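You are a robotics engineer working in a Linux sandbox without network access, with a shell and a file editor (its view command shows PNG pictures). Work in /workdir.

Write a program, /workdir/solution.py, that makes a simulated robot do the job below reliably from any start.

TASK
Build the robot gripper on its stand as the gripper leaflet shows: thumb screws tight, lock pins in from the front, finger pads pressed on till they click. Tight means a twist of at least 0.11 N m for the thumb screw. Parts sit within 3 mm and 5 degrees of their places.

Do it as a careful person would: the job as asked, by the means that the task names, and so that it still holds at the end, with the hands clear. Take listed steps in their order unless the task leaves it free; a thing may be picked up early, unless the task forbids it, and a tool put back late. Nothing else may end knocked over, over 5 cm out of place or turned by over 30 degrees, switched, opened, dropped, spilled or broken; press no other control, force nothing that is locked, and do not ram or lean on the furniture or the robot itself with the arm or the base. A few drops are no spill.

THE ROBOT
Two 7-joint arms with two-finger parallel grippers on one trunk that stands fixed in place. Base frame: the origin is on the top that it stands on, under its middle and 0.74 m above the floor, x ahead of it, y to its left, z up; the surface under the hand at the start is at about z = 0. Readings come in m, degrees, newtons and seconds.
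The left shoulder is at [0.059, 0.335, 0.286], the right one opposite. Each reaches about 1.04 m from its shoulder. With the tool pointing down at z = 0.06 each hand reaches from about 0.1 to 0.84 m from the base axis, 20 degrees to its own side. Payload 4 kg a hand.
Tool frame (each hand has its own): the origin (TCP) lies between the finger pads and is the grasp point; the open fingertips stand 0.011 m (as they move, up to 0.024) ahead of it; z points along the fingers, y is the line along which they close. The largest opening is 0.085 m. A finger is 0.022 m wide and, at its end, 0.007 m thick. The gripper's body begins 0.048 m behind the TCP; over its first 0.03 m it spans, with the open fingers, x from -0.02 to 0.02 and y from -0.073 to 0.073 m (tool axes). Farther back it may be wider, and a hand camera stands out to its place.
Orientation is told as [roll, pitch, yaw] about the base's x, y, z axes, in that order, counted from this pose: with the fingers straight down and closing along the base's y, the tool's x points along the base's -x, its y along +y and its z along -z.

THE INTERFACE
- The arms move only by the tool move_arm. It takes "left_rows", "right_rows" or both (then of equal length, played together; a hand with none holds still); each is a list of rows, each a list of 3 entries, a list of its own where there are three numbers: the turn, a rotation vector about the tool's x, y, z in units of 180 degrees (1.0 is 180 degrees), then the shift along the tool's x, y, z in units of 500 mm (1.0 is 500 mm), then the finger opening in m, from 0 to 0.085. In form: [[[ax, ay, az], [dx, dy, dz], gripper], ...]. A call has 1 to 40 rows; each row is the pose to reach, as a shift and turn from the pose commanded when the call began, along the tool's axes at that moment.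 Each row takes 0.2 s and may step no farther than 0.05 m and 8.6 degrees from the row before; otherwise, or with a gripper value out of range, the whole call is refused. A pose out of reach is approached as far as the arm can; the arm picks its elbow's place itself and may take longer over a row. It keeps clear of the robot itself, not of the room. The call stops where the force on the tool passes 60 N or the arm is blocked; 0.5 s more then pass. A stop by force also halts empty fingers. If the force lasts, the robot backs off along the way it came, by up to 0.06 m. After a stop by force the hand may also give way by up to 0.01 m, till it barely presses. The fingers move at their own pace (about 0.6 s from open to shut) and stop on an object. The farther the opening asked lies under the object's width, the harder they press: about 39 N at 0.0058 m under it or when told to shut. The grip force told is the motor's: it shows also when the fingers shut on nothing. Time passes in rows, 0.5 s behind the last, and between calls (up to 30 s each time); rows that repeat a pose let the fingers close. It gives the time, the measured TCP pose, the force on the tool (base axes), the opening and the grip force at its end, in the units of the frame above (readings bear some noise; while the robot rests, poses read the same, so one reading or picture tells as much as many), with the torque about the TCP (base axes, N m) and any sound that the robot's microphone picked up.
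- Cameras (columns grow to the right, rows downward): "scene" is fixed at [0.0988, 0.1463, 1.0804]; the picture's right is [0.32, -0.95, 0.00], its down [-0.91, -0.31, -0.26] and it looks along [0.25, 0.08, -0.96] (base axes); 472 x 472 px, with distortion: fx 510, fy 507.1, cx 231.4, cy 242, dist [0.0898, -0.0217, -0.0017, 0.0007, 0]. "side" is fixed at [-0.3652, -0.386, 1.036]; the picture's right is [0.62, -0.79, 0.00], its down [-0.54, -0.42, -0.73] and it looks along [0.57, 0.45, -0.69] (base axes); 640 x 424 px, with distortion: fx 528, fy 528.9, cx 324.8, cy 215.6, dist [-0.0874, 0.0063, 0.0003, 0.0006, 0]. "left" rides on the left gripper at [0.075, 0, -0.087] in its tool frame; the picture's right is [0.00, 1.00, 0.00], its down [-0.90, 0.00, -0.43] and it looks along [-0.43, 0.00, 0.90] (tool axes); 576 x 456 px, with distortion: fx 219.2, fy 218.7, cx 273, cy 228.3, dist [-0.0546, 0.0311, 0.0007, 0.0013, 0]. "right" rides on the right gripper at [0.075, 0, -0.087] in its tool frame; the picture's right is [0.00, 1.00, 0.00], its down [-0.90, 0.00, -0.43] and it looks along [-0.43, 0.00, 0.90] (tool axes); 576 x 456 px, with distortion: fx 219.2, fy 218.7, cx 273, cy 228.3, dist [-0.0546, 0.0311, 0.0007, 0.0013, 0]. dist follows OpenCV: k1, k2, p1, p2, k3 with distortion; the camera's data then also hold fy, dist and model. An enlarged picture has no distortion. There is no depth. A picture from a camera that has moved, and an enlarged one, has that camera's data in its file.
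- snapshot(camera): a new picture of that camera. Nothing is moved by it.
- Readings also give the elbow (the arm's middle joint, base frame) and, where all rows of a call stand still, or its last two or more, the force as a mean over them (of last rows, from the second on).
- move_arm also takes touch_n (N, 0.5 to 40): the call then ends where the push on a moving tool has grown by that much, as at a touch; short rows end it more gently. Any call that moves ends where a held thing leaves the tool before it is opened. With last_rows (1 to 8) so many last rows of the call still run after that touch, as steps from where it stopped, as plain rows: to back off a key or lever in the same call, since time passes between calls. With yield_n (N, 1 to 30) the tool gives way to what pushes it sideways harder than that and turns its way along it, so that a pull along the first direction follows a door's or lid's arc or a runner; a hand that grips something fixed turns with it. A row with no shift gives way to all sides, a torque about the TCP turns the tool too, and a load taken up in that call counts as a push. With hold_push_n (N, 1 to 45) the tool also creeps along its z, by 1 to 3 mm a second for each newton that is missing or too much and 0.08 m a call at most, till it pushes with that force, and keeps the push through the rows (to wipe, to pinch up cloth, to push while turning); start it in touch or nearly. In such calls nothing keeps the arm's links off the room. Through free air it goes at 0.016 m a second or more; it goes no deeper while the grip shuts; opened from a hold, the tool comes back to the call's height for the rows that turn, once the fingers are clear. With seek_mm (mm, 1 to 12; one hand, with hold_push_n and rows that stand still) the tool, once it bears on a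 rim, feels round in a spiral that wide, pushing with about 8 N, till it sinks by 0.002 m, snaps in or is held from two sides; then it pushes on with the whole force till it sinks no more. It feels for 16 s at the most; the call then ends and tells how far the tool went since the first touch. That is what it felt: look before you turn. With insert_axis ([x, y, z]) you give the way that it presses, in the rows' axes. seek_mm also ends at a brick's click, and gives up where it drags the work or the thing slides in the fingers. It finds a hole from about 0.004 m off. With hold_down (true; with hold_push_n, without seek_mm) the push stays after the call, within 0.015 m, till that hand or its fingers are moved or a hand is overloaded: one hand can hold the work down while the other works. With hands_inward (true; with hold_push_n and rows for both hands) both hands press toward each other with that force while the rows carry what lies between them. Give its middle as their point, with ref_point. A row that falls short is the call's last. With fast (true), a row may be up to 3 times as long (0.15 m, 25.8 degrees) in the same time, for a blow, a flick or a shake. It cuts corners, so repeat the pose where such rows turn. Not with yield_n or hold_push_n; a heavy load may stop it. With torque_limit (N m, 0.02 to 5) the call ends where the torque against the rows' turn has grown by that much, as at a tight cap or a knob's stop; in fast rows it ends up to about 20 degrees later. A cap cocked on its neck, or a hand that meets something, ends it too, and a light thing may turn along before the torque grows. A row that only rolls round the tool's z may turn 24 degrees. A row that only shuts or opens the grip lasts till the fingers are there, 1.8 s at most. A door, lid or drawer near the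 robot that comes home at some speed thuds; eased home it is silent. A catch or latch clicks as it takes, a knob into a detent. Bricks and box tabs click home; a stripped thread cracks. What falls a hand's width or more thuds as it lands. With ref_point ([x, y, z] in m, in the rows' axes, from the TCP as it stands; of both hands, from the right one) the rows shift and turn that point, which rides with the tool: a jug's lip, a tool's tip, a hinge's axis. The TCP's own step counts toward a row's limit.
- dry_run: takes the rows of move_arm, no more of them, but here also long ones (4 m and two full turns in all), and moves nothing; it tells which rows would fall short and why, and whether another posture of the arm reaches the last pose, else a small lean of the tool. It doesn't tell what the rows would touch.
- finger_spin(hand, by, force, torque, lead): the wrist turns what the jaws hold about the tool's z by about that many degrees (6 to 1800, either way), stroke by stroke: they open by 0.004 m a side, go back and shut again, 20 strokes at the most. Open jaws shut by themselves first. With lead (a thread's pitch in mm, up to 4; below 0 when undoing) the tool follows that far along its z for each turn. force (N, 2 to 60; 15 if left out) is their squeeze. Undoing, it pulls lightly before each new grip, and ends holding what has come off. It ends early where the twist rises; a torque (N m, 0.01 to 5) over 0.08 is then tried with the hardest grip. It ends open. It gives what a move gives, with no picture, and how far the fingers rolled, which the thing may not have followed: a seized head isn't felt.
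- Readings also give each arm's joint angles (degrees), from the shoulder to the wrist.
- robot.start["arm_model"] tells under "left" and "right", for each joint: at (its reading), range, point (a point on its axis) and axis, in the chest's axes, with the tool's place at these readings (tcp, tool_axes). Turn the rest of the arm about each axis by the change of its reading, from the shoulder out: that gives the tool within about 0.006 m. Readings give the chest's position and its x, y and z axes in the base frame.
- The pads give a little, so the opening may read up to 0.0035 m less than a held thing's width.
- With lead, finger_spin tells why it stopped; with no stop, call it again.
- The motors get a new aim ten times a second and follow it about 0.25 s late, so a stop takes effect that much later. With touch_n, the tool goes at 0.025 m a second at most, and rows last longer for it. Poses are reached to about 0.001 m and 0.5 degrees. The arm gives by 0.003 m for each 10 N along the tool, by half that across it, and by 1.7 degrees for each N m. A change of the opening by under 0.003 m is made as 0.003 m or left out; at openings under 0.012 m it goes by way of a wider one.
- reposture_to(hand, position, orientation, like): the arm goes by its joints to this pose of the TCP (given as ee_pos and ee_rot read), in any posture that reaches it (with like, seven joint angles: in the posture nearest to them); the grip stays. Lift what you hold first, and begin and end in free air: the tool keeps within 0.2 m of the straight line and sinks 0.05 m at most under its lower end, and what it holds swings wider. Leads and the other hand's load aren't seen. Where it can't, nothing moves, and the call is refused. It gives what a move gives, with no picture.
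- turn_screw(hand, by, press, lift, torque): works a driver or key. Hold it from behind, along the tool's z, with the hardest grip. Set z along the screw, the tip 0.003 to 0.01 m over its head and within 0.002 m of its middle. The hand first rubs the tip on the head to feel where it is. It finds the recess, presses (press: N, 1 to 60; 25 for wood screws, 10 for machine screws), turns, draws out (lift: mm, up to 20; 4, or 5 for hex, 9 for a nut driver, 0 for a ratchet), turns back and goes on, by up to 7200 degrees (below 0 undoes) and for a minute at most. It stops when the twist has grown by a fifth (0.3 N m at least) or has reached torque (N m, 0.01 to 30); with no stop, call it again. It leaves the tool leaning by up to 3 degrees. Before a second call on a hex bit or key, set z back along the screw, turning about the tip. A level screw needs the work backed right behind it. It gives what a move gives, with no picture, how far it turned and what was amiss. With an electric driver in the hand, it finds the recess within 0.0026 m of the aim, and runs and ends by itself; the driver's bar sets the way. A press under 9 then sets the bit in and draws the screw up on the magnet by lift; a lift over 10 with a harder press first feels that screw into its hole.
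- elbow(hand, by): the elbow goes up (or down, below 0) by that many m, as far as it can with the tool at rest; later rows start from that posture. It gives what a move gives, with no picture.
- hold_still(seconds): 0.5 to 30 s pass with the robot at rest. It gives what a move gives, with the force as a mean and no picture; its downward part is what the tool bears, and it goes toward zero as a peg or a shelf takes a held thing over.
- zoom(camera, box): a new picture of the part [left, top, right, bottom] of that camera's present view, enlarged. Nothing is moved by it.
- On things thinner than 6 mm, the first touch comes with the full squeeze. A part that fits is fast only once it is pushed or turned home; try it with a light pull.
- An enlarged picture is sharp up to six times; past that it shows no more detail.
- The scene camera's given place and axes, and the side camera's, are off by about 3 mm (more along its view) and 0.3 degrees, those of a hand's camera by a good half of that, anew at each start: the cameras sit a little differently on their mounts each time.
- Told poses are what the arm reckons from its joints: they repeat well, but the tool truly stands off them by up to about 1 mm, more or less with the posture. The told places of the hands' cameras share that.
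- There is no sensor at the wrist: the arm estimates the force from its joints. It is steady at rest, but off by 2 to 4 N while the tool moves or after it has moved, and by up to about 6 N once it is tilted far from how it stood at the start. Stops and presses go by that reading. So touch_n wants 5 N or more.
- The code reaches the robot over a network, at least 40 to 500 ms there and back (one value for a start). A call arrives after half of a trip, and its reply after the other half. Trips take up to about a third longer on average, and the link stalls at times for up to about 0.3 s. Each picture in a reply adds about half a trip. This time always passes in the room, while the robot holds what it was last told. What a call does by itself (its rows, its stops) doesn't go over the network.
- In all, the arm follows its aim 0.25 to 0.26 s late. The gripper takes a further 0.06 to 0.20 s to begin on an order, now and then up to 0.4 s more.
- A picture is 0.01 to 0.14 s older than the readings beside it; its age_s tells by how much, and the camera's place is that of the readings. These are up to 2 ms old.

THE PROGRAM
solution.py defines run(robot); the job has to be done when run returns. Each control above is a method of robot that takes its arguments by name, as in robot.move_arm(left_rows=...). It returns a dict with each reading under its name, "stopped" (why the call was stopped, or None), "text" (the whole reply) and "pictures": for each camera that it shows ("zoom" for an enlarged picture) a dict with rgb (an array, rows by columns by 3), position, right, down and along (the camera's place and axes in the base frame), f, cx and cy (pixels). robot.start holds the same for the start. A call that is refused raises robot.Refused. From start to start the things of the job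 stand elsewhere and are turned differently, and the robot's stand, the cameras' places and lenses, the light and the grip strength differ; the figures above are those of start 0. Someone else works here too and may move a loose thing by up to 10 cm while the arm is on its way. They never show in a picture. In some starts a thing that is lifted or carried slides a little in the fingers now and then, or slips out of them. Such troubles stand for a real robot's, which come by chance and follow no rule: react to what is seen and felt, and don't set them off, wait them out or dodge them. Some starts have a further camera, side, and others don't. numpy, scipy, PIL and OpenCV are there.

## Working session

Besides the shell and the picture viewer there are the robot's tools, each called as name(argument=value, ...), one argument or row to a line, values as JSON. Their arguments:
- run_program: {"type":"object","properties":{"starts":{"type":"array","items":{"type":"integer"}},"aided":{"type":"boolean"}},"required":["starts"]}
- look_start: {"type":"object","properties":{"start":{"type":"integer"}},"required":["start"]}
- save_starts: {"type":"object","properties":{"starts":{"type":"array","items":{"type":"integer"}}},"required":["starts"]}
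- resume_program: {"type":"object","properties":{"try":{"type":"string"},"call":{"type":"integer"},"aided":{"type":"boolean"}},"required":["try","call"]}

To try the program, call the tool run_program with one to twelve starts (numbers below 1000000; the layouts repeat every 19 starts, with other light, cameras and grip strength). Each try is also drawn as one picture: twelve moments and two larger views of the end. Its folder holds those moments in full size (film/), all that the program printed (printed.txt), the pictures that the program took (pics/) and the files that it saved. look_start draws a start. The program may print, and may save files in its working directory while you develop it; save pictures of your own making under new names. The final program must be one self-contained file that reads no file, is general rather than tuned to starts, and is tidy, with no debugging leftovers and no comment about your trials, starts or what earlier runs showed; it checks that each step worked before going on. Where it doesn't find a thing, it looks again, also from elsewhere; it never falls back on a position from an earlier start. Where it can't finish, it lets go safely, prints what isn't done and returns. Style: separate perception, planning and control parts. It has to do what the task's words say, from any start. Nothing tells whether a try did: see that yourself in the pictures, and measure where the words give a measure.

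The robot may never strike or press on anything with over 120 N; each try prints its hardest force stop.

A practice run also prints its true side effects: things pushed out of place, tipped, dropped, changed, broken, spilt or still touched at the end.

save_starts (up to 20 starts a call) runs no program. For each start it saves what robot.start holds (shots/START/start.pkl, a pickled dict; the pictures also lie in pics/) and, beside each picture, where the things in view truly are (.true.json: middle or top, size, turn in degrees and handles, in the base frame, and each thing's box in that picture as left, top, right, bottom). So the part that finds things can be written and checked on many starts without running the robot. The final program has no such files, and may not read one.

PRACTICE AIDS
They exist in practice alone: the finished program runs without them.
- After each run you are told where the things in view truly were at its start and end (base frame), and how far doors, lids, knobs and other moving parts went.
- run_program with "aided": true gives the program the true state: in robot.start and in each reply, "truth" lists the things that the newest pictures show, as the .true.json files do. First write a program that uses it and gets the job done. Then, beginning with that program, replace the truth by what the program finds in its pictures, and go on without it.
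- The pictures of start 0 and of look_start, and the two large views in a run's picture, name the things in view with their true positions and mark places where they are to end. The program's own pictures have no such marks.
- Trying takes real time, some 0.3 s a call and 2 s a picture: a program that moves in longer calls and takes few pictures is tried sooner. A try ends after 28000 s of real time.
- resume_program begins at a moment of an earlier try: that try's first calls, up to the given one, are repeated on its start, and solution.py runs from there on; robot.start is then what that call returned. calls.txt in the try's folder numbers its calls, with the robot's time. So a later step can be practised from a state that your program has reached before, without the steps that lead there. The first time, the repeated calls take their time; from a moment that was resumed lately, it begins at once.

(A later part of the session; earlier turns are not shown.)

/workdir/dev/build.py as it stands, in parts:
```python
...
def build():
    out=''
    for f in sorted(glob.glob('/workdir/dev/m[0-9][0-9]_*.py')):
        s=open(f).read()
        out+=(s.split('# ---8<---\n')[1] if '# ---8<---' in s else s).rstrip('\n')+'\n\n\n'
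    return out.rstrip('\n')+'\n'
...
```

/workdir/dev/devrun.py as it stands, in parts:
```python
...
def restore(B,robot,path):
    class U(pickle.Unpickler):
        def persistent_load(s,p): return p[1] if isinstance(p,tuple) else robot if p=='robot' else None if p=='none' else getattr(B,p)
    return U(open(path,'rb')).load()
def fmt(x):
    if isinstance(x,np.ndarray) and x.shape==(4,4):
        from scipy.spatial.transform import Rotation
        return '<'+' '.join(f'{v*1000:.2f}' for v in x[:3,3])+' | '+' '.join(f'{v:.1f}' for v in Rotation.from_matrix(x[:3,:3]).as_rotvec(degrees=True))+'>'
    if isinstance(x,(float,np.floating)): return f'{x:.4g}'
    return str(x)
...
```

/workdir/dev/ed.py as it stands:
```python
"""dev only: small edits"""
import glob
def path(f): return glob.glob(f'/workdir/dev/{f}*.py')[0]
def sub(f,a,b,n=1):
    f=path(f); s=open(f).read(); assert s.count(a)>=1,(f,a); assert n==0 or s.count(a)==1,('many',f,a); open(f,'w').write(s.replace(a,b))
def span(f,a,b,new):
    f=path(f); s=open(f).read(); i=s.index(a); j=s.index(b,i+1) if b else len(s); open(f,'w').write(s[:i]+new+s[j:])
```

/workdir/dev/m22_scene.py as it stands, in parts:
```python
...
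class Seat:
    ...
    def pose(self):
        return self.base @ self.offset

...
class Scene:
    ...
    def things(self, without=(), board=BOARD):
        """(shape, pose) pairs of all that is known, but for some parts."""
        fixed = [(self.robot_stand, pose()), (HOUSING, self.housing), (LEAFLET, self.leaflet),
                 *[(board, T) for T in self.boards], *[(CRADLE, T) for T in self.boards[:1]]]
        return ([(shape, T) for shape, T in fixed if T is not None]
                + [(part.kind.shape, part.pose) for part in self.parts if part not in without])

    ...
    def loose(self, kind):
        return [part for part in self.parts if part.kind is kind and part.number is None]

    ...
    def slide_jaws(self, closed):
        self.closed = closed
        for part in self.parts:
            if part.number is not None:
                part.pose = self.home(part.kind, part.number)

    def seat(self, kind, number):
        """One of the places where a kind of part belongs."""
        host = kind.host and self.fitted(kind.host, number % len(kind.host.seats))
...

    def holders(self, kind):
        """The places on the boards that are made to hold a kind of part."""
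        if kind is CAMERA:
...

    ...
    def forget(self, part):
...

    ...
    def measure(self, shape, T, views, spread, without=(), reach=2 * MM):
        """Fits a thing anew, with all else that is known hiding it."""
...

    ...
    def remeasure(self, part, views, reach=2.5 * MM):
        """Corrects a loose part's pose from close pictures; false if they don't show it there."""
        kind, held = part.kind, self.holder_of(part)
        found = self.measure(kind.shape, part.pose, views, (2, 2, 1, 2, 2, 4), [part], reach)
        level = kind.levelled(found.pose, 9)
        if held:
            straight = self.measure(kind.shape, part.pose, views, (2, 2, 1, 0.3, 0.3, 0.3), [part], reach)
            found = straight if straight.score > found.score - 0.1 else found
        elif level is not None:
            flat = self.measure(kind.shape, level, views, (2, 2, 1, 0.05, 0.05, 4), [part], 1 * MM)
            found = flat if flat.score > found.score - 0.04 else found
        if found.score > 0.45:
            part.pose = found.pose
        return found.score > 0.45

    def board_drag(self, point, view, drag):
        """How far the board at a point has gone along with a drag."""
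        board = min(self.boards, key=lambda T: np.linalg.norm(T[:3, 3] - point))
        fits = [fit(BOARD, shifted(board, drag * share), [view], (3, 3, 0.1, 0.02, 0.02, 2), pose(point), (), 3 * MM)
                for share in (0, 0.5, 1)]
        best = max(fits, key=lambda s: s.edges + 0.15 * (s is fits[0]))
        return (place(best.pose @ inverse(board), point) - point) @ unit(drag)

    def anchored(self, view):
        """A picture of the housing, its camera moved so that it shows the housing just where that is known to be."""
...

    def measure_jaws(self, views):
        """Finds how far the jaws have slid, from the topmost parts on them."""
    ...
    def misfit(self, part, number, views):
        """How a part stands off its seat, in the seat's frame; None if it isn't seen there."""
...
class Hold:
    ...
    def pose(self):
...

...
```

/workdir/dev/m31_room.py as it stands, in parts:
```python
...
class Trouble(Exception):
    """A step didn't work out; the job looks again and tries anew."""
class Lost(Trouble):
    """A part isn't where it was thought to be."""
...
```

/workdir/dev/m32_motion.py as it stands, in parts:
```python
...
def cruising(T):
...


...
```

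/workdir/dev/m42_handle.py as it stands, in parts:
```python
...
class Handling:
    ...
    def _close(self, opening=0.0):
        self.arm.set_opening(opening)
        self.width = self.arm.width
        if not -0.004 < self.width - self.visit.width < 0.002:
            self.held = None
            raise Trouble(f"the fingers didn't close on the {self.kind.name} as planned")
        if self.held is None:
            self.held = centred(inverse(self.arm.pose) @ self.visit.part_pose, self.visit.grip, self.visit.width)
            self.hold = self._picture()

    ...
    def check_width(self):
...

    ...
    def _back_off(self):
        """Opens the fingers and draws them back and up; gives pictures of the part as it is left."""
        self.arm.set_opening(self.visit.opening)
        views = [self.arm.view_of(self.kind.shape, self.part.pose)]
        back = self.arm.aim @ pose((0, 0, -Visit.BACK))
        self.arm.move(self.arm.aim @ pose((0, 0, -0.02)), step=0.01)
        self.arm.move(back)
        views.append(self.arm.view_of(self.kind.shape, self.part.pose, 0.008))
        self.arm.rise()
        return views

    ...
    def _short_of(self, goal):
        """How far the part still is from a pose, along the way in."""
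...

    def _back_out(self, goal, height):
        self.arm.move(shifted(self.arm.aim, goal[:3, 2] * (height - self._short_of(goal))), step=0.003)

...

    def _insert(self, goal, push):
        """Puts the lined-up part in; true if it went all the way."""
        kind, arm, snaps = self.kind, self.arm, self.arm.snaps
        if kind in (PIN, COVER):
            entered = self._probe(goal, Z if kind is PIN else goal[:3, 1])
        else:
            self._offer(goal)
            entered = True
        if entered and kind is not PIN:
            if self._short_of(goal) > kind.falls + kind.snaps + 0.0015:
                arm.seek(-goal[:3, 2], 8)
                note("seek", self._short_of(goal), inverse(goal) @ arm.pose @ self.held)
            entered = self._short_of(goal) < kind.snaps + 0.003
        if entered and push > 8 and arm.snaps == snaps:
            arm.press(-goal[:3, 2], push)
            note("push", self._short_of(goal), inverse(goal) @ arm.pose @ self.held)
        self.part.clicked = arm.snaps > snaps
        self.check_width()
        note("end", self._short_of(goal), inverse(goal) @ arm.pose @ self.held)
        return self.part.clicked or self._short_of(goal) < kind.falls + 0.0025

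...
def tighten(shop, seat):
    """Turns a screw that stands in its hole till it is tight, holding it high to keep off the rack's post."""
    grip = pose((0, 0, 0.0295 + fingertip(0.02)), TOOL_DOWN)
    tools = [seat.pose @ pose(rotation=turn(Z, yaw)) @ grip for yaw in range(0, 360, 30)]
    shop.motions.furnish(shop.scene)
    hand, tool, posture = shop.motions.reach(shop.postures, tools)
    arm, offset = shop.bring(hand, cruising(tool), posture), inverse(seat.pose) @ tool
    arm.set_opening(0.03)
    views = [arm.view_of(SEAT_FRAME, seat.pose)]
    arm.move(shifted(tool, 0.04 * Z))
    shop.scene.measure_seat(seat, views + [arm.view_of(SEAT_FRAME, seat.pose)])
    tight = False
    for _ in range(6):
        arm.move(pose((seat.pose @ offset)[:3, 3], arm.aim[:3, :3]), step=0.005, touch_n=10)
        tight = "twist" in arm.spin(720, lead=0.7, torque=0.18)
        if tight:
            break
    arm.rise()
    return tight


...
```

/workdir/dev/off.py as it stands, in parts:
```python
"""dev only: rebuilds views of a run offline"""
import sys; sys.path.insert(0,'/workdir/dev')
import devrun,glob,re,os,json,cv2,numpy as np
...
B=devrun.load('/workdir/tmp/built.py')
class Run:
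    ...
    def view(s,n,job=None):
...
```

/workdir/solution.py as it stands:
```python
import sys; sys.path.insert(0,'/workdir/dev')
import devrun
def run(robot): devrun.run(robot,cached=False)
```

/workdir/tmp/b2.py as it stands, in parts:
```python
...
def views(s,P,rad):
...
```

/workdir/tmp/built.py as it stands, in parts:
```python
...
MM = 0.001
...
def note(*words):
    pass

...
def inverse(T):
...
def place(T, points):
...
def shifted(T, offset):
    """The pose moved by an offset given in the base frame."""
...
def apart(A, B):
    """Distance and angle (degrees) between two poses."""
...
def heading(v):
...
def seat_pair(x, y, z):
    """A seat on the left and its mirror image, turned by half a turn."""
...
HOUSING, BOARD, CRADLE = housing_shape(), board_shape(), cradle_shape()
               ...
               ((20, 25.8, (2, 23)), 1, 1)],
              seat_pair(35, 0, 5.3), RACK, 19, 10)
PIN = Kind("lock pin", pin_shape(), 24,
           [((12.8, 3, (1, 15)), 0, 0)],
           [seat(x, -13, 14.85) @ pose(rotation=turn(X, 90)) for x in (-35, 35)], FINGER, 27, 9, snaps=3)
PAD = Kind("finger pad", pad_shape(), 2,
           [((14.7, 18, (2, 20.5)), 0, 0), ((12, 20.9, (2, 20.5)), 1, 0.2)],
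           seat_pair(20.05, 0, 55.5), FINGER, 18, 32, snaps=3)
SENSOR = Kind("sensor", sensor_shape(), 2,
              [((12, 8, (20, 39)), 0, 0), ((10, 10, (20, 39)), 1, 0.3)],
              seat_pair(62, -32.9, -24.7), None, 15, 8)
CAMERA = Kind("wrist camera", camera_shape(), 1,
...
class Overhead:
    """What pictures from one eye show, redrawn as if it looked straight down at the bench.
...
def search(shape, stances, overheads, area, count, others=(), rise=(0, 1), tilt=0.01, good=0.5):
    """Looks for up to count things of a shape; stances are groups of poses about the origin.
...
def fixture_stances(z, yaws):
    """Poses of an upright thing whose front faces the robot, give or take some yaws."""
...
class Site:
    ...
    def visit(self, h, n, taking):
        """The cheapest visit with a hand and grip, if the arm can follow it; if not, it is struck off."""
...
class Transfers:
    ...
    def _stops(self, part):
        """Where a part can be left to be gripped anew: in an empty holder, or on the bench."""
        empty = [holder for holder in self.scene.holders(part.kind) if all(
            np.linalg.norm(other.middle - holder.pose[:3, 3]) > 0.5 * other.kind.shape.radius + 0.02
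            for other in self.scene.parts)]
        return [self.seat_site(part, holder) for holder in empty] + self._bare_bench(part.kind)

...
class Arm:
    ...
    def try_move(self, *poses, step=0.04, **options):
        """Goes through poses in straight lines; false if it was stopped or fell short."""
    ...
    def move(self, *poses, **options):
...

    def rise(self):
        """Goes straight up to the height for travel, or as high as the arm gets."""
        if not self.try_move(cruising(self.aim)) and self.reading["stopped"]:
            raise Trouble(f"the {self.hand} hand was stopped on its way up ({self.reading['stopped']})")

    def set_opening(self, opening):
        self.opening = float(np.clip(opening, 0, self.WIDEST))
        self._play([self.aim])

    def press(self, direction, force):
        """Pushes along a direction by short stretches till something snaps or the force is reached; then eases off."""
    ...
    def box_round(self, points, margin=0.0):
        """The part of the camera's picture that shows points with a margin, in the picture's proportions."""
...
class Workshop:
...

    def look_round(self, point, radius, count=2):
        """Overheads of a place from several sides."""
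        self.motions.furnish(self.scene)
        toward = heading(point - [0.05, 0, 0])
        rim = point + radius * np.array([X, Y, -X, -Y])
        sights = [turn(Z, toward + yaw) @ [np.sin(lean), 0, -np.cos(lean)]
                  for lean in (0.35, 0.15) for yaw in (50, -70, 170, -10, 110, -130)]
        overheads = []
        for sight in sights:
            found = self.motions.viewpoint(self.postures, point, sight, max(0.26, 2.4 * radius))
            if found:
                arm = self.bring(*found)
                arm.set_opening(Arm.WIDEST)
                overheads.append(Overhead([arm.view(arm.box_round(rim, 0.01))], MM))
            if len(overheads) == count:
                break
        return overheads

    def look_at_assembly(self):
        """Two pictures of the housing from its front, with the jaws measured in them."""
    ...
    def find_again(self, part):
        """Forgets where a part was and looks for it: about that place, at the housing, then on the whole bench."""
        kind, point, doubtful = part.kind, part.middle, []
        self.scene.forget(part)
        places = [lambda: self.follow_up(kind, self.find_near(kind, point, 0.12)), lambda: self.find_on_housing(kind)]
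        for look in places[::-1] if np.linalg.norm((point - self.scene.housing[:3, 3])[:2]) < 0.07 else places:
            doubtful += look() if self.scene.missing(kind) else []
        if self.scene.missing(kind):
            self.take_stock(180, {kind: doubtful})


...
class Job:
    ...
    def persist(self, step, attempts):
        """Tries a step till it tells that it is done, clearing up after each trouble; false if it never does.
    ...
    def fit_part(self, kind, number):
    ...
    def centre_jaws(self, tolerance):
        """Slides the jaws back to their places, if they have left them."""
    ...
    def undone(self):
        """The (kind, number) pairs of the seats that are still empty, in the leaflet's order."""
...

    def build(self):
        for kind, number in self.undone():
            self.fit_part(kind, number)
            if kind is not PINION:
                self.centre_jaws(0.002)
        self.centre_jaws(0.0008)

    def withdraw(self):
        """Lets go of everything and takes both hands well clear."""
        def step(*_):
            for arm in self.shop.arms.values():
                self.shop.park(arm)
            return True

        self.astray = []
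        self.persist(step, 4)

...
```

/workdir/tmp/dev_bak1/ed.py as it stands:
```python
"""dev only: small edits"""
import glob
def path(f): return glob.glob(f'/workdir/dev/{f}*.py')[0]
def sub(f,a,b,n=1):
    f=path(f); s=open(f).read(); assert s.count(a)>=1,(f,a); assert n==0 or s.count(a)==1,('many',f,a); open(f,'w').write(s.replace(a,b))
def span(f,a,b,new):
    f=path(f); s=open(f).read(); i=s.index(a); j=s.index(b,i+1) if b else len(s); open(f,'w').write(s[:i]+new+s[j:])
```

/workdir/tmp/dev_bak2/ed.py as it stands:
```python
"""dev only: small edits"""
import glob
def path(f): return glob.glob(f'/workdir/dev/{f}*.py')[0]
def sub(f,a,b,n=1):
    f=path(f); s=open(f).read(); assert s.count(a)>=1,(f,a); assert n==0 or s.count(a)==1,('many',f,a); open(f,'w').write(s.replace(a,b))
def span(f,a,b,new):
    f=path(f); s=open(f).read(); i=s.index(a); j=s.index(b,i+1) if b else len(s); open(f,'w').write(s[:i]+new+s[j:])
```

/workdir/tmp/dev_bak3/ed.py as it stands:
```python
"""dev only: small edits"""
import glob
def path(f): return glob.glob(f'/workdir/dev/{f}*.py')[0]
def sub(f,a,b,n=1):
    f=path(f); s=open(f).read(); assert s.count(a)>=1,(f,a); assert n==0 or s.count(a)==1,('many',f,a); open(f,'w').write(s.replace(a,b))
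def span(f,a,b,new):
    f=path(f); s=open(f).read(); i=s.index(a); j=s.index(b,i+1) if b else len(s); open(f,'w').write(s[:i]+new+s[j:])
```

```bash
cd /workdir; cat > tmp/e.py <<'E'
import sys; sys.path.insert(0,'/workdir/dev')
from ed import *
sub('m12','seat(x, -13, 14.85)','seat(x, -12.4, 14.85)')
sub('m22','''        if found.score > 0.45:
            part.pose = found.pose
        return found.score > 0.45
''','''        newest = self.measure(kind.shape, found.pose, views[-1:], (0.7, 0.7, 0.7, 1, 1, 1), [part], 1 * MM)
        there = found.score > 0.45 and (newest.edges > 0.35 or newest.seen < 0.15)
        if there:
            part.pose = found.pose
        return there
''')
sub('m22','''    def board_drag(self''','''    def board_under(self, point):
        """The number of the board that lies under a point (None: there is none)."""
        return next((n for n, T in enumerate(self.boards)
                     if np.all(np.abs(place(inverse(T), point)[:2]) < BOARD.corners.max(0)[:2])), None)

    def follow_board(self, number, overheads):
        """Finds a board anew about its old place, and moves the parts on it along."""
        old = self.boards[number]
        riders = [part for part in self.parts if part.number is None and self.board_under(part.middle) == number]
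        stances = fixture_stances(0, heading(old[:3, 1]) + np.arange(-16, 17, 2))
        found = search(BOARD, stances, overheads, (old[:2, 3], np.full(2, 0.05)), 1,
                       [(shape, T) for shape, T in self.things(riders) if T is not old])
        if found and found[0].score > 0.5:
            self.boards[number] = found[0].pose
            note("board", found[0].score, found[0].pose @ inverse(old), apart(found[0].pose, old))
            for part in riders:
                part.pose = found[0].pose @ inverse(old) @ part.pose

    def board_drag(self''')
sub('m41','''    def look_round(self, point, radius, count=2):''','''    def look_round(self, point, radius, cell=MM):''')
sub('m41','''                overheads.append(Overhead([arm.view(arm.box_round(rim, 0.01))], MM))
            if len(overheads) == count:''','''                overheads.append(Overhead([arm.view(arm.box_round(rim, 0.01))], cell))
            if len(overheads) == 2:''')
sub('m41','"""Overheads of a place from several sides."""','"""Overheads of a place from two sides."""')
sub('m41','''        kind, point, doubtful = part.kind, part.middle, []
        self.scene.forget(part)
''','''        kind, point, doubtful = part.kind, part.middle, []
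        self.scene.forget(part)
        board = self.scene.board_under(point)
        if board is not None:
            self.scene.follow_board(board, self.look_round(self.scene.boards[board][:3, 3], BOARD.radius, 2 * MM))
''')
span('m40','    def rise(self)','    def set_opening','''    def leave(self, *poses, **options):
        """Goes through poses that lead away from the work, as far as the arm gets."""
        if not self.try_move(*poses, **options) and self.reading["stopped"]:
            raise Trouble(f"the {self.hand} hand was stopped on its way out ({self.reading['stopped']})")

    def rise(self):
        self.leave(cruising(self.aim))

''')
sub('m42','''        self.arm.move(self.arm.aim @ pose((0, 0, -0.02)), step=0.01)
        self.arm.move(back)
''','''        self.arm.leave(self.arm.aim @ pose((0, 0, -0.02)), step=0.01)
        self.arm.leave(back)
''')
sub('m42','''        self.arm.move(shifted(self.arm.aim, goal[:3, 2] * (height''','''        self.arm.leave(shifted(self.arm.aim, goal[:3, 2] * (height''')
sub('m42','''            self.held = None
            raise Trouble(f"the fingers didn't close on the {self.kind.name} as planned")''','''            self.held = None
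            raise Lost(self.part, "isn't between the fingers as planned")''')
sub('m42','kind.falls + kind.snaps + 0.0015','kind.falls + kind.snaps + 0.003')
sub('m42','self._short_of(goal) < kind.falls + 0.0025','self._short_of(goal) < kind.falls + 0.003')
sub('m42','''        self.part.clicked = arm.snaps > snaps
''','''        if kind is PIN and 0.002 < self._short_of(goal) < kind.travel - 0.009:
            self._ease_in(goal)
        self.part.clicked = arm.snaps > snaps
''')
sub('m42','''    def _insert(self''','''    def _ease_in(self, goal):
        """Lets a pin that binds halfway straighten itself in its hole, and pushes it on."""
        self.check_width()
        self.arm.set_opening(self.visit.opening)
        self.arm.set_opening(0)
        self.arm.press(-goal[:3, 2], 2 * self.kind.push)
        note("eased", self._short_of(goal))

    def _insert(self''')
E
python tmp/e.py; cat > tmp/t3.py <<'E'
import sys; sys.path.insert(0,'/workdir/dev')
from off import *
job=devrun.restore(B,None,'/workdir/runs/031_start34/state_456.pkl')
print([(fmt(T),B.heading(T[:3,1]),B.heading(T[:3,0])) for T in job.scene.boards], B.BOARD.corners.max(0))
E
python tmp/t3.py; dev/sol "resume='/workdir/runs/031_start34/state_456.pkl',until=('sensor',0)"
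```

```text
[('<280.07 -203.52 0.46 | 0.0 -0.0 -93.1>', np.float64(-3.065221008857681), np.float64(-93.0652208640544)), ('<262.25 273.37 -1.73 | 0.0 0.0 -85.2>', np.float64(4.801115543427872), np.float64(-85.1988844071019))] [0.12  0.1   0.036]
```

resume_program(
  try="031_start34",
  call=456,
)

```text
start 34: the program ran to its end; ended at 1560 s after 174 calls; force stops 0; side effects: none; picture: runs/032_start34/film.png
truly, at the start (base frame, m): jaw rack middle [0.064, 0.219, 0.018], turned -55.0 degrees; gripper finger middle [0.329, 0.346, 0.042], turned -129.0 degrees; lock pin middle [0.205, 0.347, 0.026], turned -85.0 degrees; jaw sensor middle [0.274, 0.191, 0.033], turned -85.0 degrees; jaw rack middle [0.119, -0.007, 0.018], turned -171.0 degrees; gripper finger middle [0.359, -0.113, 0.042], turned -93.0 degrees; lock pin middle [0.234, -0.122, 0.026], turned -93.0 degrees; jaw sensor middle [0.281, -0.286, 0.033], turned -93.0 degrees; jaw pinion middle [0.315, 0.222, 0.02], turned -116.0 degrees; gripper cover middle [0.348, -0.239, 0.019], turned -93.0 degrees; wrist camera middle [0.147, -0.208, 0.01], turned 145.0 degrees; finger pad middle [0.203, 0.21, 0.019], turned 42.0 degrees; thumb screw middle [0.269, 0.243, 0.027], turned 95.0 degrees; finger pad middle [0.216, -0.27, 0.019], turned -93.0 degrees; thumb screw middle [0.284, -0.234, 0.027], turned 87.0 degrees; gripper leaflet middle [0.521, 0.096, 0.133], turned -94.0 degrees
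truly, at the end (base frame, m): jaw rack middle [0.265, 0.052, 0.076], turned 90.0 degrees; gripper finger middle [0.259, 0.031, 0.109], turned 90.0 degrees; lock pin middle [0.252, 0.025, 0.085], turned 90.0 degrees; jaw sensor middle [0.274, 0.191, 0.033], turned -85.0 degrees; jaw rack middle [0.251, 0.068, 0.076], turned -90.0 degrees; gripper finger middle [0.258, 0.089, 0.109], turned -90.0 degrees; lock pin middle [0.251, 0.095, 0.085], turned -92.0 degrees; jaw sensor middle [0.292, -0.289, 0.033], turned -99.0 degrees; jaw pinion middle [0.258, 0.06, 0.07], turned 148.0 degrees; gripper cover middle [0.259, 0.06, 0.073], turned -90.0 degrees; wrist camera middle [0.147, -0.208, 0.01], turned 145.0 degrees; finger pad middle [0.258, 0.078, 0.136], turned -90.0 degrees; thumb screw middle [0.258, 0.124, 0.081], turned -40.0 degrees; finger pad middle [0.259, 0.041, 0.136], turned -90.0 degrees; thumb screw middle [0.258, -0.004, 0.081], turned 36.0 degrees; left parts board middle [0.263, 0.273, 0.018], turned -85.0 degrees
Looking again: the lock pin didn't stay in its holder.
calls 630 cpu 20
```

```bash
cd /workdir; FIT=1 W=170 dev/lg 032_start34 '==== lock pin 1' '==== finger pad 1' | grep -v 'housing n=\|rack n=' | head -64; ALL=1 W=170 dev/lg 031_start34 '#462' '#474'
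```

```text
==== lock pin 1 (state_456) cpu 0
== plan lock pin left w=12.8 tilt 47>14 to=holder grip <0.00 -21.85 12.50 | -58.1 -58.1 -75.7> 3.0s
  . pin n=1 e=0.76 p=0.88 s=0.57 by <-0.74 -0.27 -0.77 | 0.8 -0.1 -0.1>
  . pin n=1 e=0.80 p=0.88 s=0.51 by <-0.63 -0.14 -0.89 | 0.0 0.0 -0.0>
  . pin n=1 e=0.81 p=0.88 s=0.51 by <-0.05 -0.08 -0.02 | 0.0 0.1 -0.0>
  . pin n=2 e=0.82 p=0.88 s=0.51 by <-0.27 0.51 0.14 | -0.2 0.3 -0.2>
  . pin n=2 e=0.82 p=0.88 s=0.51 by <-0.26 0.51 0.13 | -0.0 0.0 -0.0>
  . pin n=1 e=0.89 p=0.88 s=0.43 by <-0.10 0.08 0.04 | 0.0 -0.0 0.0>
  . pin n=3 e=0.78 p=0.88 s=0.51 by <0.67 0.42 -0.17 | 0.0 0.2 -0.2>
  . pin n=3 e=0.79 p=0.88 s=0.51 by <0.69 0.42 -0.19 | -0.0 0.0 -0.0>
  . pin n=1 e=0.88 p=0.56 s=0.43 by <0.13 -0.04 -0.11 | 0.0 0.1 0.0>
  . held <0.21 0.07 0.13 | -0.0 -0.3 -0.1>
  * touch -0.0008337 <-0.17 -0.01 -0.83 | -0.1 -0.2 -0.1>
  * end -0.0008337 <-0.17 -0.01 -0.83 | -0.1 -0.2 -0.1>
  . pin n=2 e=0.35 p=0.00 s=0.64 by <2.48 -0.11 3.05 | -0.0 0.3 -0.0>
  . pin n=2 e=0.36 p=0.00 s=0.64 by <2.50 -0.14 3.07 | -0.0 -0.0 -0.0>
  . pin n=1 e=0.43 p=0.00 s=0.63 by <-0.03 0.03 0.14 | -0.1 -0.1 0.0>
!! Looking again: the lock pin didn't stay in its holder.
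  * board 0.9172 <41.83 23.71 -2.59 | 0.0 0.0 -5.7> (np.float64(0.02055923935810672), np.float64(5.723587826491994))
  * found lock pin 0.7386 <209.98 -110.42 6.01 | 0.8 -93.6 0.8>
== plan lock pin left w=12.8 tilt 4>0 to=seat grip <0.00 -21.51 18.00 | -69.3 -69.3 -69.3> 0.9s
  . pin n=1 e=0.65 p=0.92 s=1.00 by <-0.32 -0.48 -1.20 | -3.5 -1.7 0.3>
  . pin n=1 e=0.69 p=0.92 s=1.00 by <-0.11 -0.06 -0.03 | -0.4 -0.4 0.0>
  . pin n=2 e=0.69 p=0.88 s=1.00 by <-0.13 0.47 -0.56 | 0.1 -1.1 0.1>
  . pin n=1 e=0.72 p=0.88 s=1.00 by <-0.04 0.06 -0.10 | 0.0 -0.2 0.0>
  . pin n=3 e=0.70 p=0.92 s=1.00 by <0.65 -0.32 -0.81 | -0.1 -1.1 0.1>
  . pin n=1 e=0.83 p=0.88 s=1.00 by <-0.01 -0.16 -0.18 | 0.1 0.0 -0.0>
  . held <-0.35 -0.01 -0.08 | 0.0 -0.2 0.0>
  . finger n=1 e=0.76 p=0.91 s=0.31 by <-0.07 -1.89 0.32 | -0.3 0.1 0.1>
  . finger n=2 e=0.79 p=1.00 s=0.31 by <-0.27 -0.22 0.04 | -0.0 0.1 0.1>
#528 move l n21 d30.0 g0 touch=6 > 214.7 24.8 103.6 | -0.1 0.0 0.1 F -1.2 -0.8 1.1 w12.8  STOP row 16 touch
  * touch 0.01298 <-0.47 1.31 12.98 | 0.1 0.2 -0.1>
  * press 0.0007096 5.809 0
  * press 0.003907 6.101 0
  * press 0.007707 3.995 0
  * press 0.0116 1.804 0
  * press 0.01411 3.905 0
  * press 0.01461 10.59 0
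  * push -0.001168 <-0.08 0.65 -1.17 | 0.0 -0.1 -0.0>
  * end -0.001168 <-0.08 0.65 -1.17 | 0.0 -0.1 -0.0>
  * misfit <0.19 -0.06 -0.94 | 0.1 0.3 0.0>
  * closed -6.396e-05
==== finger pad 0 (state_547) cpu 13
== plan finger pad right w=14.7 tilt 0>0 to=seat grip <0.00 0.00 29.98 | 127.3 127.3 0.0> 1.7s
  . pad n=1 e=0.78 p=1.00 s=1.00 by <-0.57 -0.74 0.34 | 0.1 -0.3 0.6>
  . pad n=1 e=0.80 p=1.00 s=1.00 by <-0.05 0.06 0.30 | 0.0 -0.0 0.0>
  . pad n=1 e=0.80 p=1.00 s=1.00 by <0.01 0.06 0.12 | 0.2 -0.1 -0.0>
  . pad n=2 e=0.82 p=1.00 s=1.00 by <0.43 0.28 0.57 | 0.1 -0.0 -0.1>
  . pad n=2 e=0.83 p=1.00 s=1.00 by <-0.00 0.17 0.42 | 0.0 0.0 -0.0>
  . pad n=1 e=0.85 p=1.00 s=1.00 by <0.09 0.05 0.08 | -0.0 -0.0 0.0>
  . pad n=3 e=0.83 p=1.00 s=1.00 by <0.07 0.15 0.60 | -0.1 -0.1 -0.0>
  . pad n=3 e=0.83 p=1.00 s=1.00 by <-0.01 0.11 0.18 | -0.0 -0.0 -0.0>
  . pad n=1 e=0.85 p=0.92 s=1.00 by <0.02 -0.07 -0.02 | -0.1 -0.0 -0.0>
  . held <-0.38 -0.00 -0.14 | 0.0 -0.2 -0.0>
  . finger n=1 e=0.75 p=1.00 s=1.00 by <0.39 1.65 0.27 | 0.4 0.2 -0.2>
  . finger n=2 e=0.77 p=1.00 s=0.99 by <0.15 0.03 0.82 | -0.0 0.1 -0.1>
#571 move r n15 d21.0 g0 touch=6 > 257.9 80.2 173.7 | -0.2 0.5 179.9 F 0.2 -0.3 -0.3 w14.8  STOP row 5 touch
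  * touch 0.01876 <-0.27 0.50 18.76 | -0.0 -0.1 0.2>
#572 move r n5 d0.0 g0 hold_=8 seek_=2 > 257.3 78.9 157.6 | -0.8 0.7 178.7 F 1.7 0.1 5.9 w14.8  the right: [-0.0004, -0.0009, -0.0003]
#573 move r n7 d6.0 g0 touch=3 > 256.5 79.3 157.7 | -0.5 0.9 179.6 F 0.7 0.8 0.2 w14.8  STOP row 4 touch
  * seek 0.002774 <0.56 -0.78 2.77 | 0.4 0.2 -0.1>
  * press 0.0001944 5.795 0
  * press 0.0003961 11.3 0
  * press 0.0013 16.61 1
  . pin n=1 e=0.80 p=0.88 s=0.51 by <-0.61 -0.19 -1.01 | 0.1 0.3 -0.2>
  . pin n=1 e=0.80 p=0.88 s=0.51 by <-0.55 -0.16 -1.04 | 0.0 0.0 -0.0>
#463 move l n4 d139.3 g24  > 206.5 292.3 80.3 | 46.3 10.0 15.7 F -1.4 -1.4 0.7 w24.5  
  . pin n=2 e=0.78 p=0.88 s=0.51 by <-0.34 0.82 0.38 | -0.5 0.5 -0.2>
  . pin n=2 e=0.78 p=0.88 s=0.51 by <-0.34 0.81 0.37 | -0.0 0.0 -0.0>
#465 move l n1 d29.8 g24  > 196.5 313.0 60.4 | 46.1 10.0 15.7 F -0.9 -2.0 -0.5 w24.5  
#466 move l n8 d30.0 g24 touch=8 > 188.2 332.1 40.4 | 46.0 10.0 15.6 F -2.7 -2.3 -0.3 w24.5  
  . pin n=3 e=0.76 p=0.88 s=0.56 by <0.46 0.41 -0.02 | 0.9 -0.1 -0.2>
  . pin n=3 e=0.78 p=0.88 s=0.52 by <0.54 0.40 -0.04 | -0.0 0.0 -0.0>
#468 move l n1 d0.7 g24  > 188.3 331.9 40.4 | 45.9 10.0 15.6 F -2.7 -2.1 -0.5 w24.5  
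#469 move l n1 d0.0 g12  > 188.3 331.9 40.4 | 45.9 10.0 15.6 F -2.7 -2.2 -0.5 w12.8  
#471 move l n6 d16.5 g12  > 171.2 329.9 39.9 | 46.0 9.9 15.5 F -0.3 -1.4 0.0 w12.8  
#473 move l n6 d16.5 g12  > 154.9 329.0 39.3 | 46.0 9.9 15.5 F -0.9 -1.3 0.7 w12.8  
```

```bash
cd /workdir; cat dev/build.py; cat > tmp/e.py <<'E'
import sys; sys.path.insert(0,'/workdir/dev')
from ed import *
sub('m33','''        """Where a part can be left to be gripped anew: in an empty holder, or on the bench."""
        empty = [holder for holder in self.scene.holders(part.kind) if all(''','''        """Where a part can be left to be gripped anew: in an empty upright holder, or on the bench."""
        empty = [holder for holder in self.scene.holders(part.kind) if holder.pose[2, 2] > 0.9 and all(''')
E
python tmp/e.py; grep -n "note(" dev/m*.py | grep -v "_note(" | cut -c1-110
```

```text
import glob,sys
def build():
    out=''
    for f in sorted(glob.glob('/workdir/dev/m[0-9][0-9]_*.py')):
        s=open(f).read()
        out+=(s.split('# ---8<---\n')[1] if '# ---8<---' in s else s).rstrip('\n')+'\n\n\n'
    return out.rstrip('\n')+'\n'
if __name__=='__main__':
    open(sys.argv[1] if len(sys.argv)>1 else '/workdir/dev/built.py','w').write(build())
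dev/m00_base.py:29:def note(*words):
dev/m22_scene.py:144:                note("found", kind.name, s.score, s.pose)
dev/m22_scene.py:218:            note("board", found[0].score, found[0].pose @ inverse(old), apart(found[0].po
dev/m22_scene.py:258:        note("seated", kind.name, found.edges, found.paint, found.seen)
dev/m22_scene.py:291:        note("like", weight @ both.max((1, 2)) / max(weight @ saturate(was).max(1), 4.0))
dev/m40_arm.py:90:            note("press", (self.pose[:3, 3] - start[:3, 3]) @ direction, -self.force @ direc
dev/m42_handle.py:179:        note("touch", self._short_of(goal), inverse(goal) @ self.arm.pose @ self.held)
dev/m42_handle.py:199:        note("eased", self._short_of(goal))
dev/m42_handle.py:212:                note("seek", self._short_of(goal), inverse(goal) @ arm.pose @ self.held)
dev/m42_handle.py:216:            note("push", self._short_of(goal), inverse(goal) @ arm.pose @ self.held)
dev/m42_handle.py:221:        note("end", self._short_of(goal), inverse(goal) @ arm.pose @ self.held)
dev/m50_job.py:84:        note("misfit", misfit)
dev/m50_job.py:139:            note("closed", self.scene.closed)
```

```bash
cd /workdir; cat > dev/final <<'E'
#!/usr/bin/env python
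import sys,re; sys.path.insert(0,'/workdir/dev')
import build
s=build.build().replace('def note(*words):\n    pass\n\n\n','')
s=re.sub(r'^ *note\(.*\n','',s,flags=re.M)
compile(s,'solution.py','exec'); assert not re.search(r'(?<!_)note\(',s)
open(sys.argv[1] if len(sys.argv)>1 else '/workdir/solution.py','w').write(s); print(len(s.split('\n')),'lines')
E
chmod +x dev/final; dev/final
```

```text
2739 lines
```

run_program(
  starts=[38,45],
)

```text
start 38: the program ran to its end; ended at 1834 s after 784 calls; force stops 0; side effects: none; picture: runs/033_start38/film.png
truly, at the start (base frame, m): jaw rack middle [0.533, 0.57, 0.018], turned 80.0 degrees; gripper finger middle [0.327, 0.562, 0.042], turned -77.0 degrees; lock pin middle [0.21, 0.519, 0.026], turned -77.0 degrees; jaw sensor middle [0.3, 0.375, 0.033], turned -77.0 degrees; jaw rack middle [0.29, 0.256, 0.019], turned 115.0 degrees; gripper finger middle [0.415, 0.092, 0.042], turned 45.0 degrees; lock pin middle [0.309, 0.069, 0.026], turned -91.0 degrees; jaw sensor middle [0.363, -0.092, 0.033], turned -91.0 degrees; jaw pinion middle [0.229, 0.676, 0.012], turned -72.0 degrees; gripper cover middle [0.428, -0.043, 0.019], turned -91.0 degrees; wrist camera middle [0.223, -0.013, 0.01], turned 179.0 degrees; finger pad middle [0.233, 0.372, 0.019], turned -77.0 degrees; thumb screw middle [0.288, 0.425, 0.027], turned 103.0 degrees; finger pad middle [0.302, -0.098, 0.019], turned 65.0 degrees; thumb screw middle [0.364, -0.04, 0.027], turned 89.0 degrees; right parts board middle [0.36, -0.01, 0.018], turned -91.0 degrees
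truly, at the end (base frame, m): jaw rack middle [0.365, 0.252, 0.076], turned 90.0 degrees; gripper finger middle [0.359, 0.232, 0.109], turned 90.0 degrees; lock pin middle [0.352, 0.225, 0.085], turned -90.0 degrees; jaw sensor middle [0.325, 0.322, 0.069], turned 90.0 degrees; jaw rack middle [0.351, 0.269, 0.076], turned -90.0 degrees; gripper finger middle [0.358, 0.29, 0.109], turned -91.0 degrees; lock pin middle [0.351, 0.296, 0.085], turned -92.0 degrees; jaw sensor middle [0.325, 0.198, 0.069], turned 90.0 degrees; jaw pinion middle [0.358, 0.26, 0.07], turned 178.0 degrees; gripper cover middle [0.358, 0.26, 0.073], turned -90.0 degrees; wrist camera middle [0.32, 0.26, 0.063], turned -90.0 degrees; finger pad middle [0.358, 0.281, 0.136], turned -91.0 degrees; thumb screw middle [0.358, 0.324, 0.081], turned -162.0 degrees; finger pad middle [0.359, 0.242, 0.136], turned 90.0 degrees; thumb screw middle [0.358, 0.196, 0.081], turned 64.0 degrees
The gripper is built.

start 45: the program ran to its end; ended at 1705 s after 770 calls; force stops 0; side effects: none; picture: runs/033_start45/film.png
truly, at the start (base frame, m): jaw rack middle [0.155, 0.074, 0.018], turned 156.0 degrees; gripper finger middle [0.44, 0.381, 0.042], turned -91.0 degrees; lock pin middle [0.316, 0.368, 0.026], turned -91.0 degrees; jaw sensor middle [0.368, 0.206, 0.033], turned -91.0 degrees; jaw rack middle [0.24, 0.085, 0.018], turned -112.0 degrees; gripper finger middle [0.429, -0.092, 0.042], turned 152.0 degrees; lock pin middle [0.298, -0.129, 0.026], turned -84.0 degrees; jaw sensor middle [0.371, -0.283, 0.033], turned -84.0 degrees; jaw pinion middle [0.448, 0.199, 0.02], turned 84.0 degrees; gripper cover middle [0.429, -0.227, 0.019], turned -84.0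 degrees; wrist camera middle [0.482, 0.003, 0.01], turned 120.0 degrees; finger pad middle [0.306, 0.242, 0.019], turned 45.0 degrees; thumb screw middle [0.369, 0.258, 0.027], turned 89.0 degrees; finger pad middle [0.304, -0.279, 0.019], turned -84.0 degrees; thumb screw middle [0.366, -0.232, 0.027], turned 96.0 degrees; left parts board middle [0.366, 0.288, 0.018], turned -91.0 degrees
truly, at the end (base frame, m): jaw rack middle [0.365, 0.051, 0.076], turned 90.0 degrees; gripper finger middle [0.359, 0.03, 0.109], turned 90.0 degrees; lock pin middle [0.352, 0.024, 0.085], turned -91.0 degrees; jaw sensor middle [0.325, 0.122, 0.069], turned 90.0 degrees; jaw rack middle [0.352, 0.069, 0.076], turned -90.0 degrees; gripper finger middle [0.359, 0.09, 0.109], turned -90.0 degrees; lock pin middle [0.352, 0.096, 0.085], turned -90.0 degrees; jaw sensor middle [0.325, -0.002, 0.069], turned 90.0 degrees; jaw pinion middle [0.358, 0.06, 0.07], turned -33.0 degrees; gripper cover middle [0.358, 0.06, 0.073], turned -90.0 degrees; wrist camera middle [0.32, 0.06, 0.063], turned -90.0 degrees; finger pad middle [0.359, 0.081, 0.136], turned -90.0 degrees; thumb screw middle [0.358, 0.124, 0.081], turned -40.0 degrees; finger pad middle [0.359, 0.04, 0.136], turned -90.0 degrees; thumb screw middle [0.358, -0.004, 0.081], turned 137.0 degrees
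The gripper is built.
```

```bash
cd /workdir; python - <<'E'
import glob,cv2,numpy as np,os
ims=[]
for r in ('031_start33','031_start36'):
    fs=sorted(glob.glob(f'runs/{r}/pics/*_zoom.png'),key=lambda f:int(os.path.basename(f).split('_')[0]))[-2:]
    ims.append(np.hstack([cv2.resize(cv2.imread(f),None,fx=1.3,fy=1.3,interpolation=cv2.INTER_CUBIC) for f in fs]))
cv2.imwrite('tmp/a.png',np.vstack(ims))
E
```

```text
(no output)
```

View /workdir/tmp/a.png

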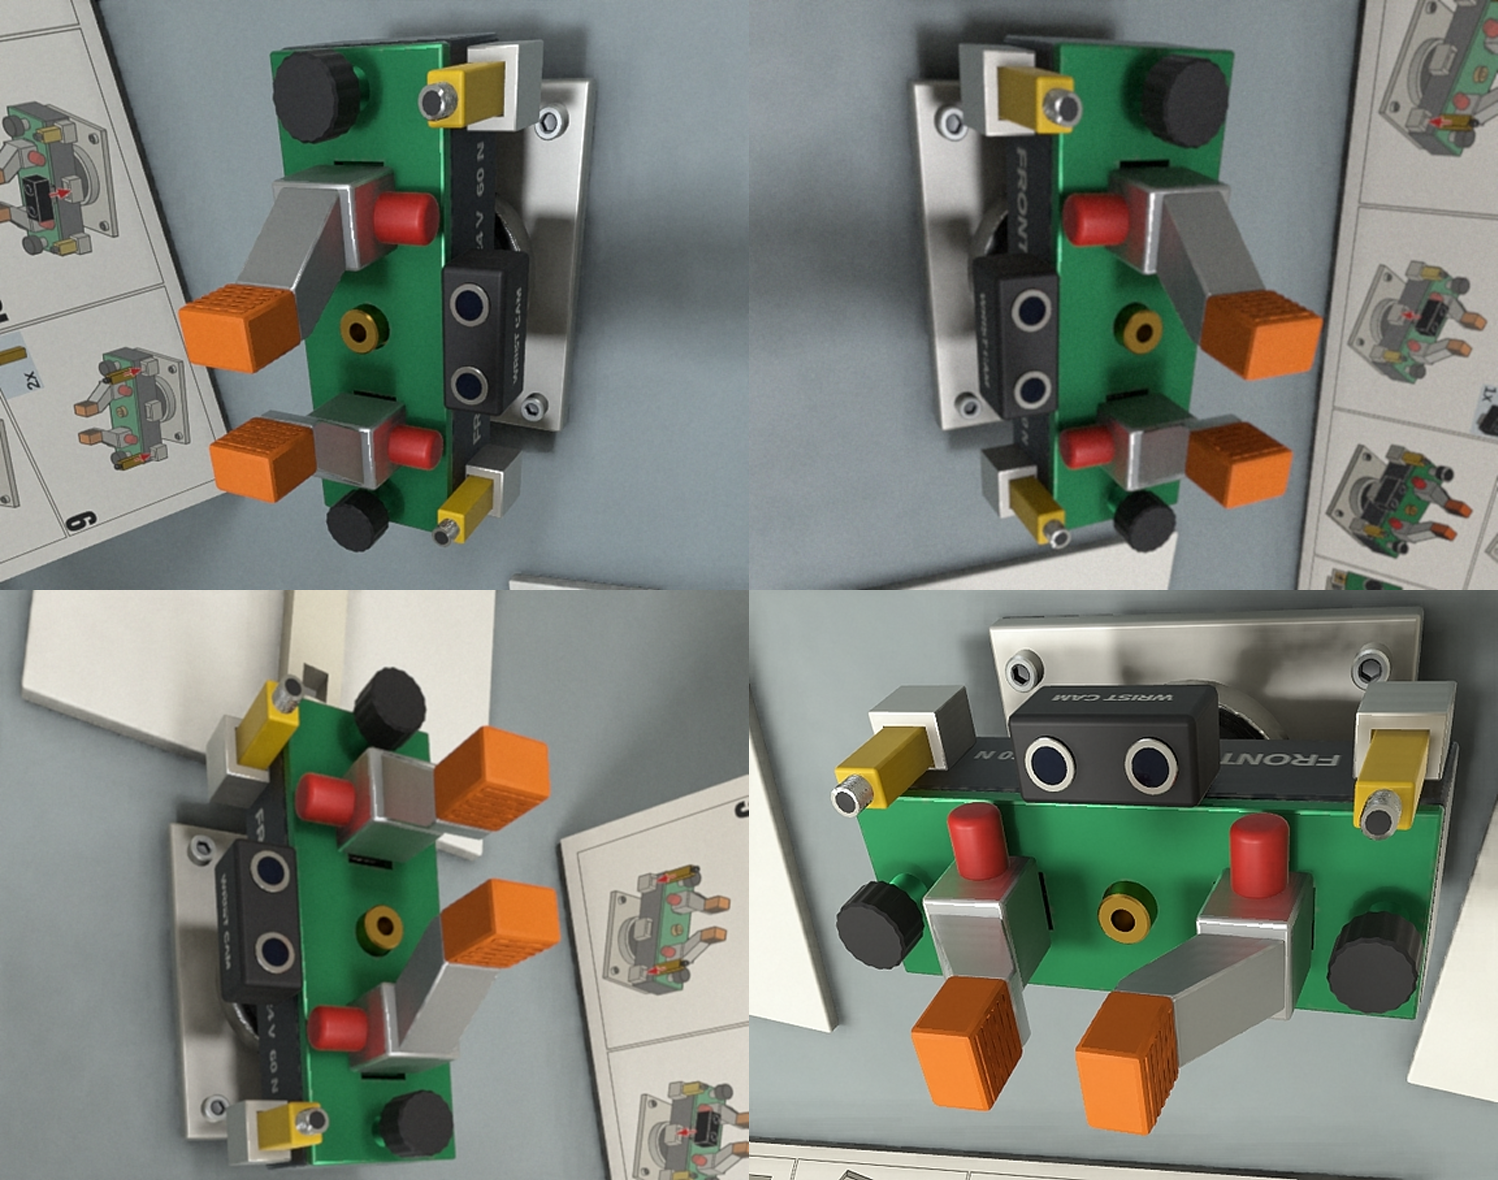

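```bash
cd /workdir; grep -h " fing " runs/031_start3[2-7]/log.txt | cut -c1-420 | sed 's/.* w[0-9.]* //' | sed 's/[0-9]\+ degrees/N degrees/; s/[0-9]\+ strokes*/N strokes/' | sort | uniq -c | sort -rn | head -8; cat > tmp/t4.py <<'E'
import sys,time; sys.path.insert(0,'/workdir/dev')
from off import *
for r in ['031_start%d'%n for n in range(32,38)]:
    R=Run(r); job=R.job(10000); sc=job.scene
    cam=sc.loose(B.CAMERA)[0]; cam.number=0; sc.slide_jaws(sc.closed)
    views=[sc.anchored(R.view(n,job)) for n in R.calls[-2:]]; sc.measure_jaws(views); out=[]; t=time.time()
    for p in list(sc.parts):
        if p.kind in (B.PINION,B.RACK): continue
        got=[]; B.note=lambda *w: got.append(w)
        m=sc.misfit(p,p.number,views); sc.slide_jaws(sc.closed)
        out.append(f"{p.kind.name.split()[-1][:3]} {got[-1][2]:.2f}/{got[-1][3]:.1f} "+('NONE' if m is None else f'{m[2,3]*1000:.1f}'))
    print(r,' | '.join(out),round(time.time()-t))
E
python tmp/t4.py
```

```text
     15  fingers rolled: 720.N strokes: 6
      9  fingers rolled: 720.N strokes: 5
      2  fingers rolled: 566.N strokes: 6 stopped: the twist at the wrist rose to the torque asked for
      2  fingers rolled: 555.N strokes: 6 stopped: the twist at the wrist rose to the torque asked for
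      2  fingers rolled: 532.N strokes: 5 stopped: the twist at the wrist rose to the torque asked for
      1  fingers rolled: 576.N strokes: 6 stopped: the twist at the wrist rose to the torque asked for
      1  fingers rolled: 572.N strokes: 5 stopped: the twist at the wrist rose to the torque asked for
      1  fingers rolled: 559.N strokes: 6 stopped: the twist at the wrist rose to the torque asked for
031_start32 pin 0.82/0.9 -0.7 | pin 0.83/0.8 -0.5 | scr 0.82/0.9 0.8 | scr 0.78/1.0 0.2 | sen 0.79/1.0 1.6 | sen 0.81/0.9 0.5 | cov 0.91/0.9 0.4 | pad 0.91/0.9 0.2 | cam 0.83/1.0 -0.3 | fin 0.79/1.0 0.7 | fin 0.76/0.9 0.7 | pad 0.90/0.9 0.1 6
031_start33 pin 0.79/0.9 0.6 | pin 0.81/1.0 -0.0 | scr 0.81/0.9 0.1 | scr 0.81/1.0 -0.2 | sen 0.79/1.0 0.8 | sen 0.74/0.8 1.0 | cov 0.79/1.0 0.5 | pad 0.85/0.9 0.4 | pad 0.84/0.9 0.2 | cam 0.83/0.9 0.0 | fin 0.72/0.9 0.4 | fin 0.70/0.9 1.1 5
031_start34 pin 0.86/0.8 -1.0 | pin 0.86/1.0 -1.0 | scr 0.82/0.9 0.8 | scr 0.77/1.0 0.5 | sen 0.79/0.9 0.8 | cov 0.90/0.9 0.8 | pad 0.87/0.9 0.6 | cam 0.84/0.9 -0.2 | fin 0.80/0.9 1.0 | fin 0.77/0.9 0.8 | pad 0.91/1.0 0.6 | sen 0.81/1.0 1.5 4
031_start35 pin 0.79/0.9 0.8 | pin 0.78/1.0 -0.1 | scr 0.85/1.0 -0.5 | sen 0.76/1.0 0.8 | sen 0.76/0.9 0.7 | cov 0.87/0.9 0.3 | pad 0.85/1.0 0.0 | pad 0.87/0.9 -0.2 | cam 0.84/0.9 -0.3 | fin 0.73/0.9 0.2 | fin 0.71/1.0 0.8 | scr 0.81/0.8 -0.0 4
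031_start36 pin 0.81/0.9 -0.3 | pin 0.80/1.0 0.6 | scr 0.86/0.9 -0.1 | sen 0.77/1.0 -0.3 | sen 0.79/0.9 1.3 | cov 0.89/1.0 0.4 | pad 0.89/0.9 0.3 | pad 0.91/0.9 0.1 | cam 0.83/0.9 -0.2 | fin 0.74/0.9 0.4 | fin 0.76/0.8 0.8 | scr 0.79/1.0 0.4 5
031_start37 pin 0.82/0.9 0.1 | pin 0.79/1.0 0.4 | scr 0.76/0.9 0.6 | scr 0.72/1.0 0.3 | sen 0.77/1.0 1.1 | cov 0.82/0.9 0.2 | pad 0.85/0.9 0.8 | pad 0.83/0.9 0.9 | cam 0.82/0.9 0.4 | fin 0.72/0.8 1.7 | fin 0.72/0.9 1.4 | sen 0.78/0.9 1.4 4
```

```bash
cd /workdir; cat > tmp/e.py <<'E'
import sys; sys.path.insert(0,'/workdir/dev')
from ed import *
sub('m12','seat_pair(62, -32.9, -24.7)','seat_pair(62, -32.9, -24)')
sub('m12','seat_pair(35, 0, 5.3)','seat_pair(35, 0, 5.6)')
sub('m12','seat_pair(20.05, 0, 55.5)','seat_pair(20.05, 0, 55.8)')
sub('m42','tight = "twist" in arm.spin','tight = "rose to the torque" in arm.spin')
span('m50','    def build(self)','    def withdraw','''    def inspect(self):
        """Looks the gripper over; a part that has come out of its seat counts as loose again."""
        def step(*_):
            views = self.shop.look_at_assembly()
            for part in self.scene.parts:
                if part.kind in (PIN, PAD, SENSOR, CAMERA):
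                    misfit = self.scene.misfit(part, part.number, views)
                    part.number = None if misfit is None or misfit[2, 3] > 0.003 else part.number
            return True

        self.persist(step, 3)

    def build(self):
        for _ in range(2):
            for kind, number in self.undone():
                self.fit_part(kind, number)
                if kind is not PINION:
                    self.centre_jaws(0.002)
            self.centre_jaws(0.0007)
            self.inspect()
            if not self.undone():
                return

''')
E
python tmp/e.py; dev/sol "cached=False"; rm -rf runs/0[01]*/pics runs/02[0-6]*/pics
```

```text
(no output)
```

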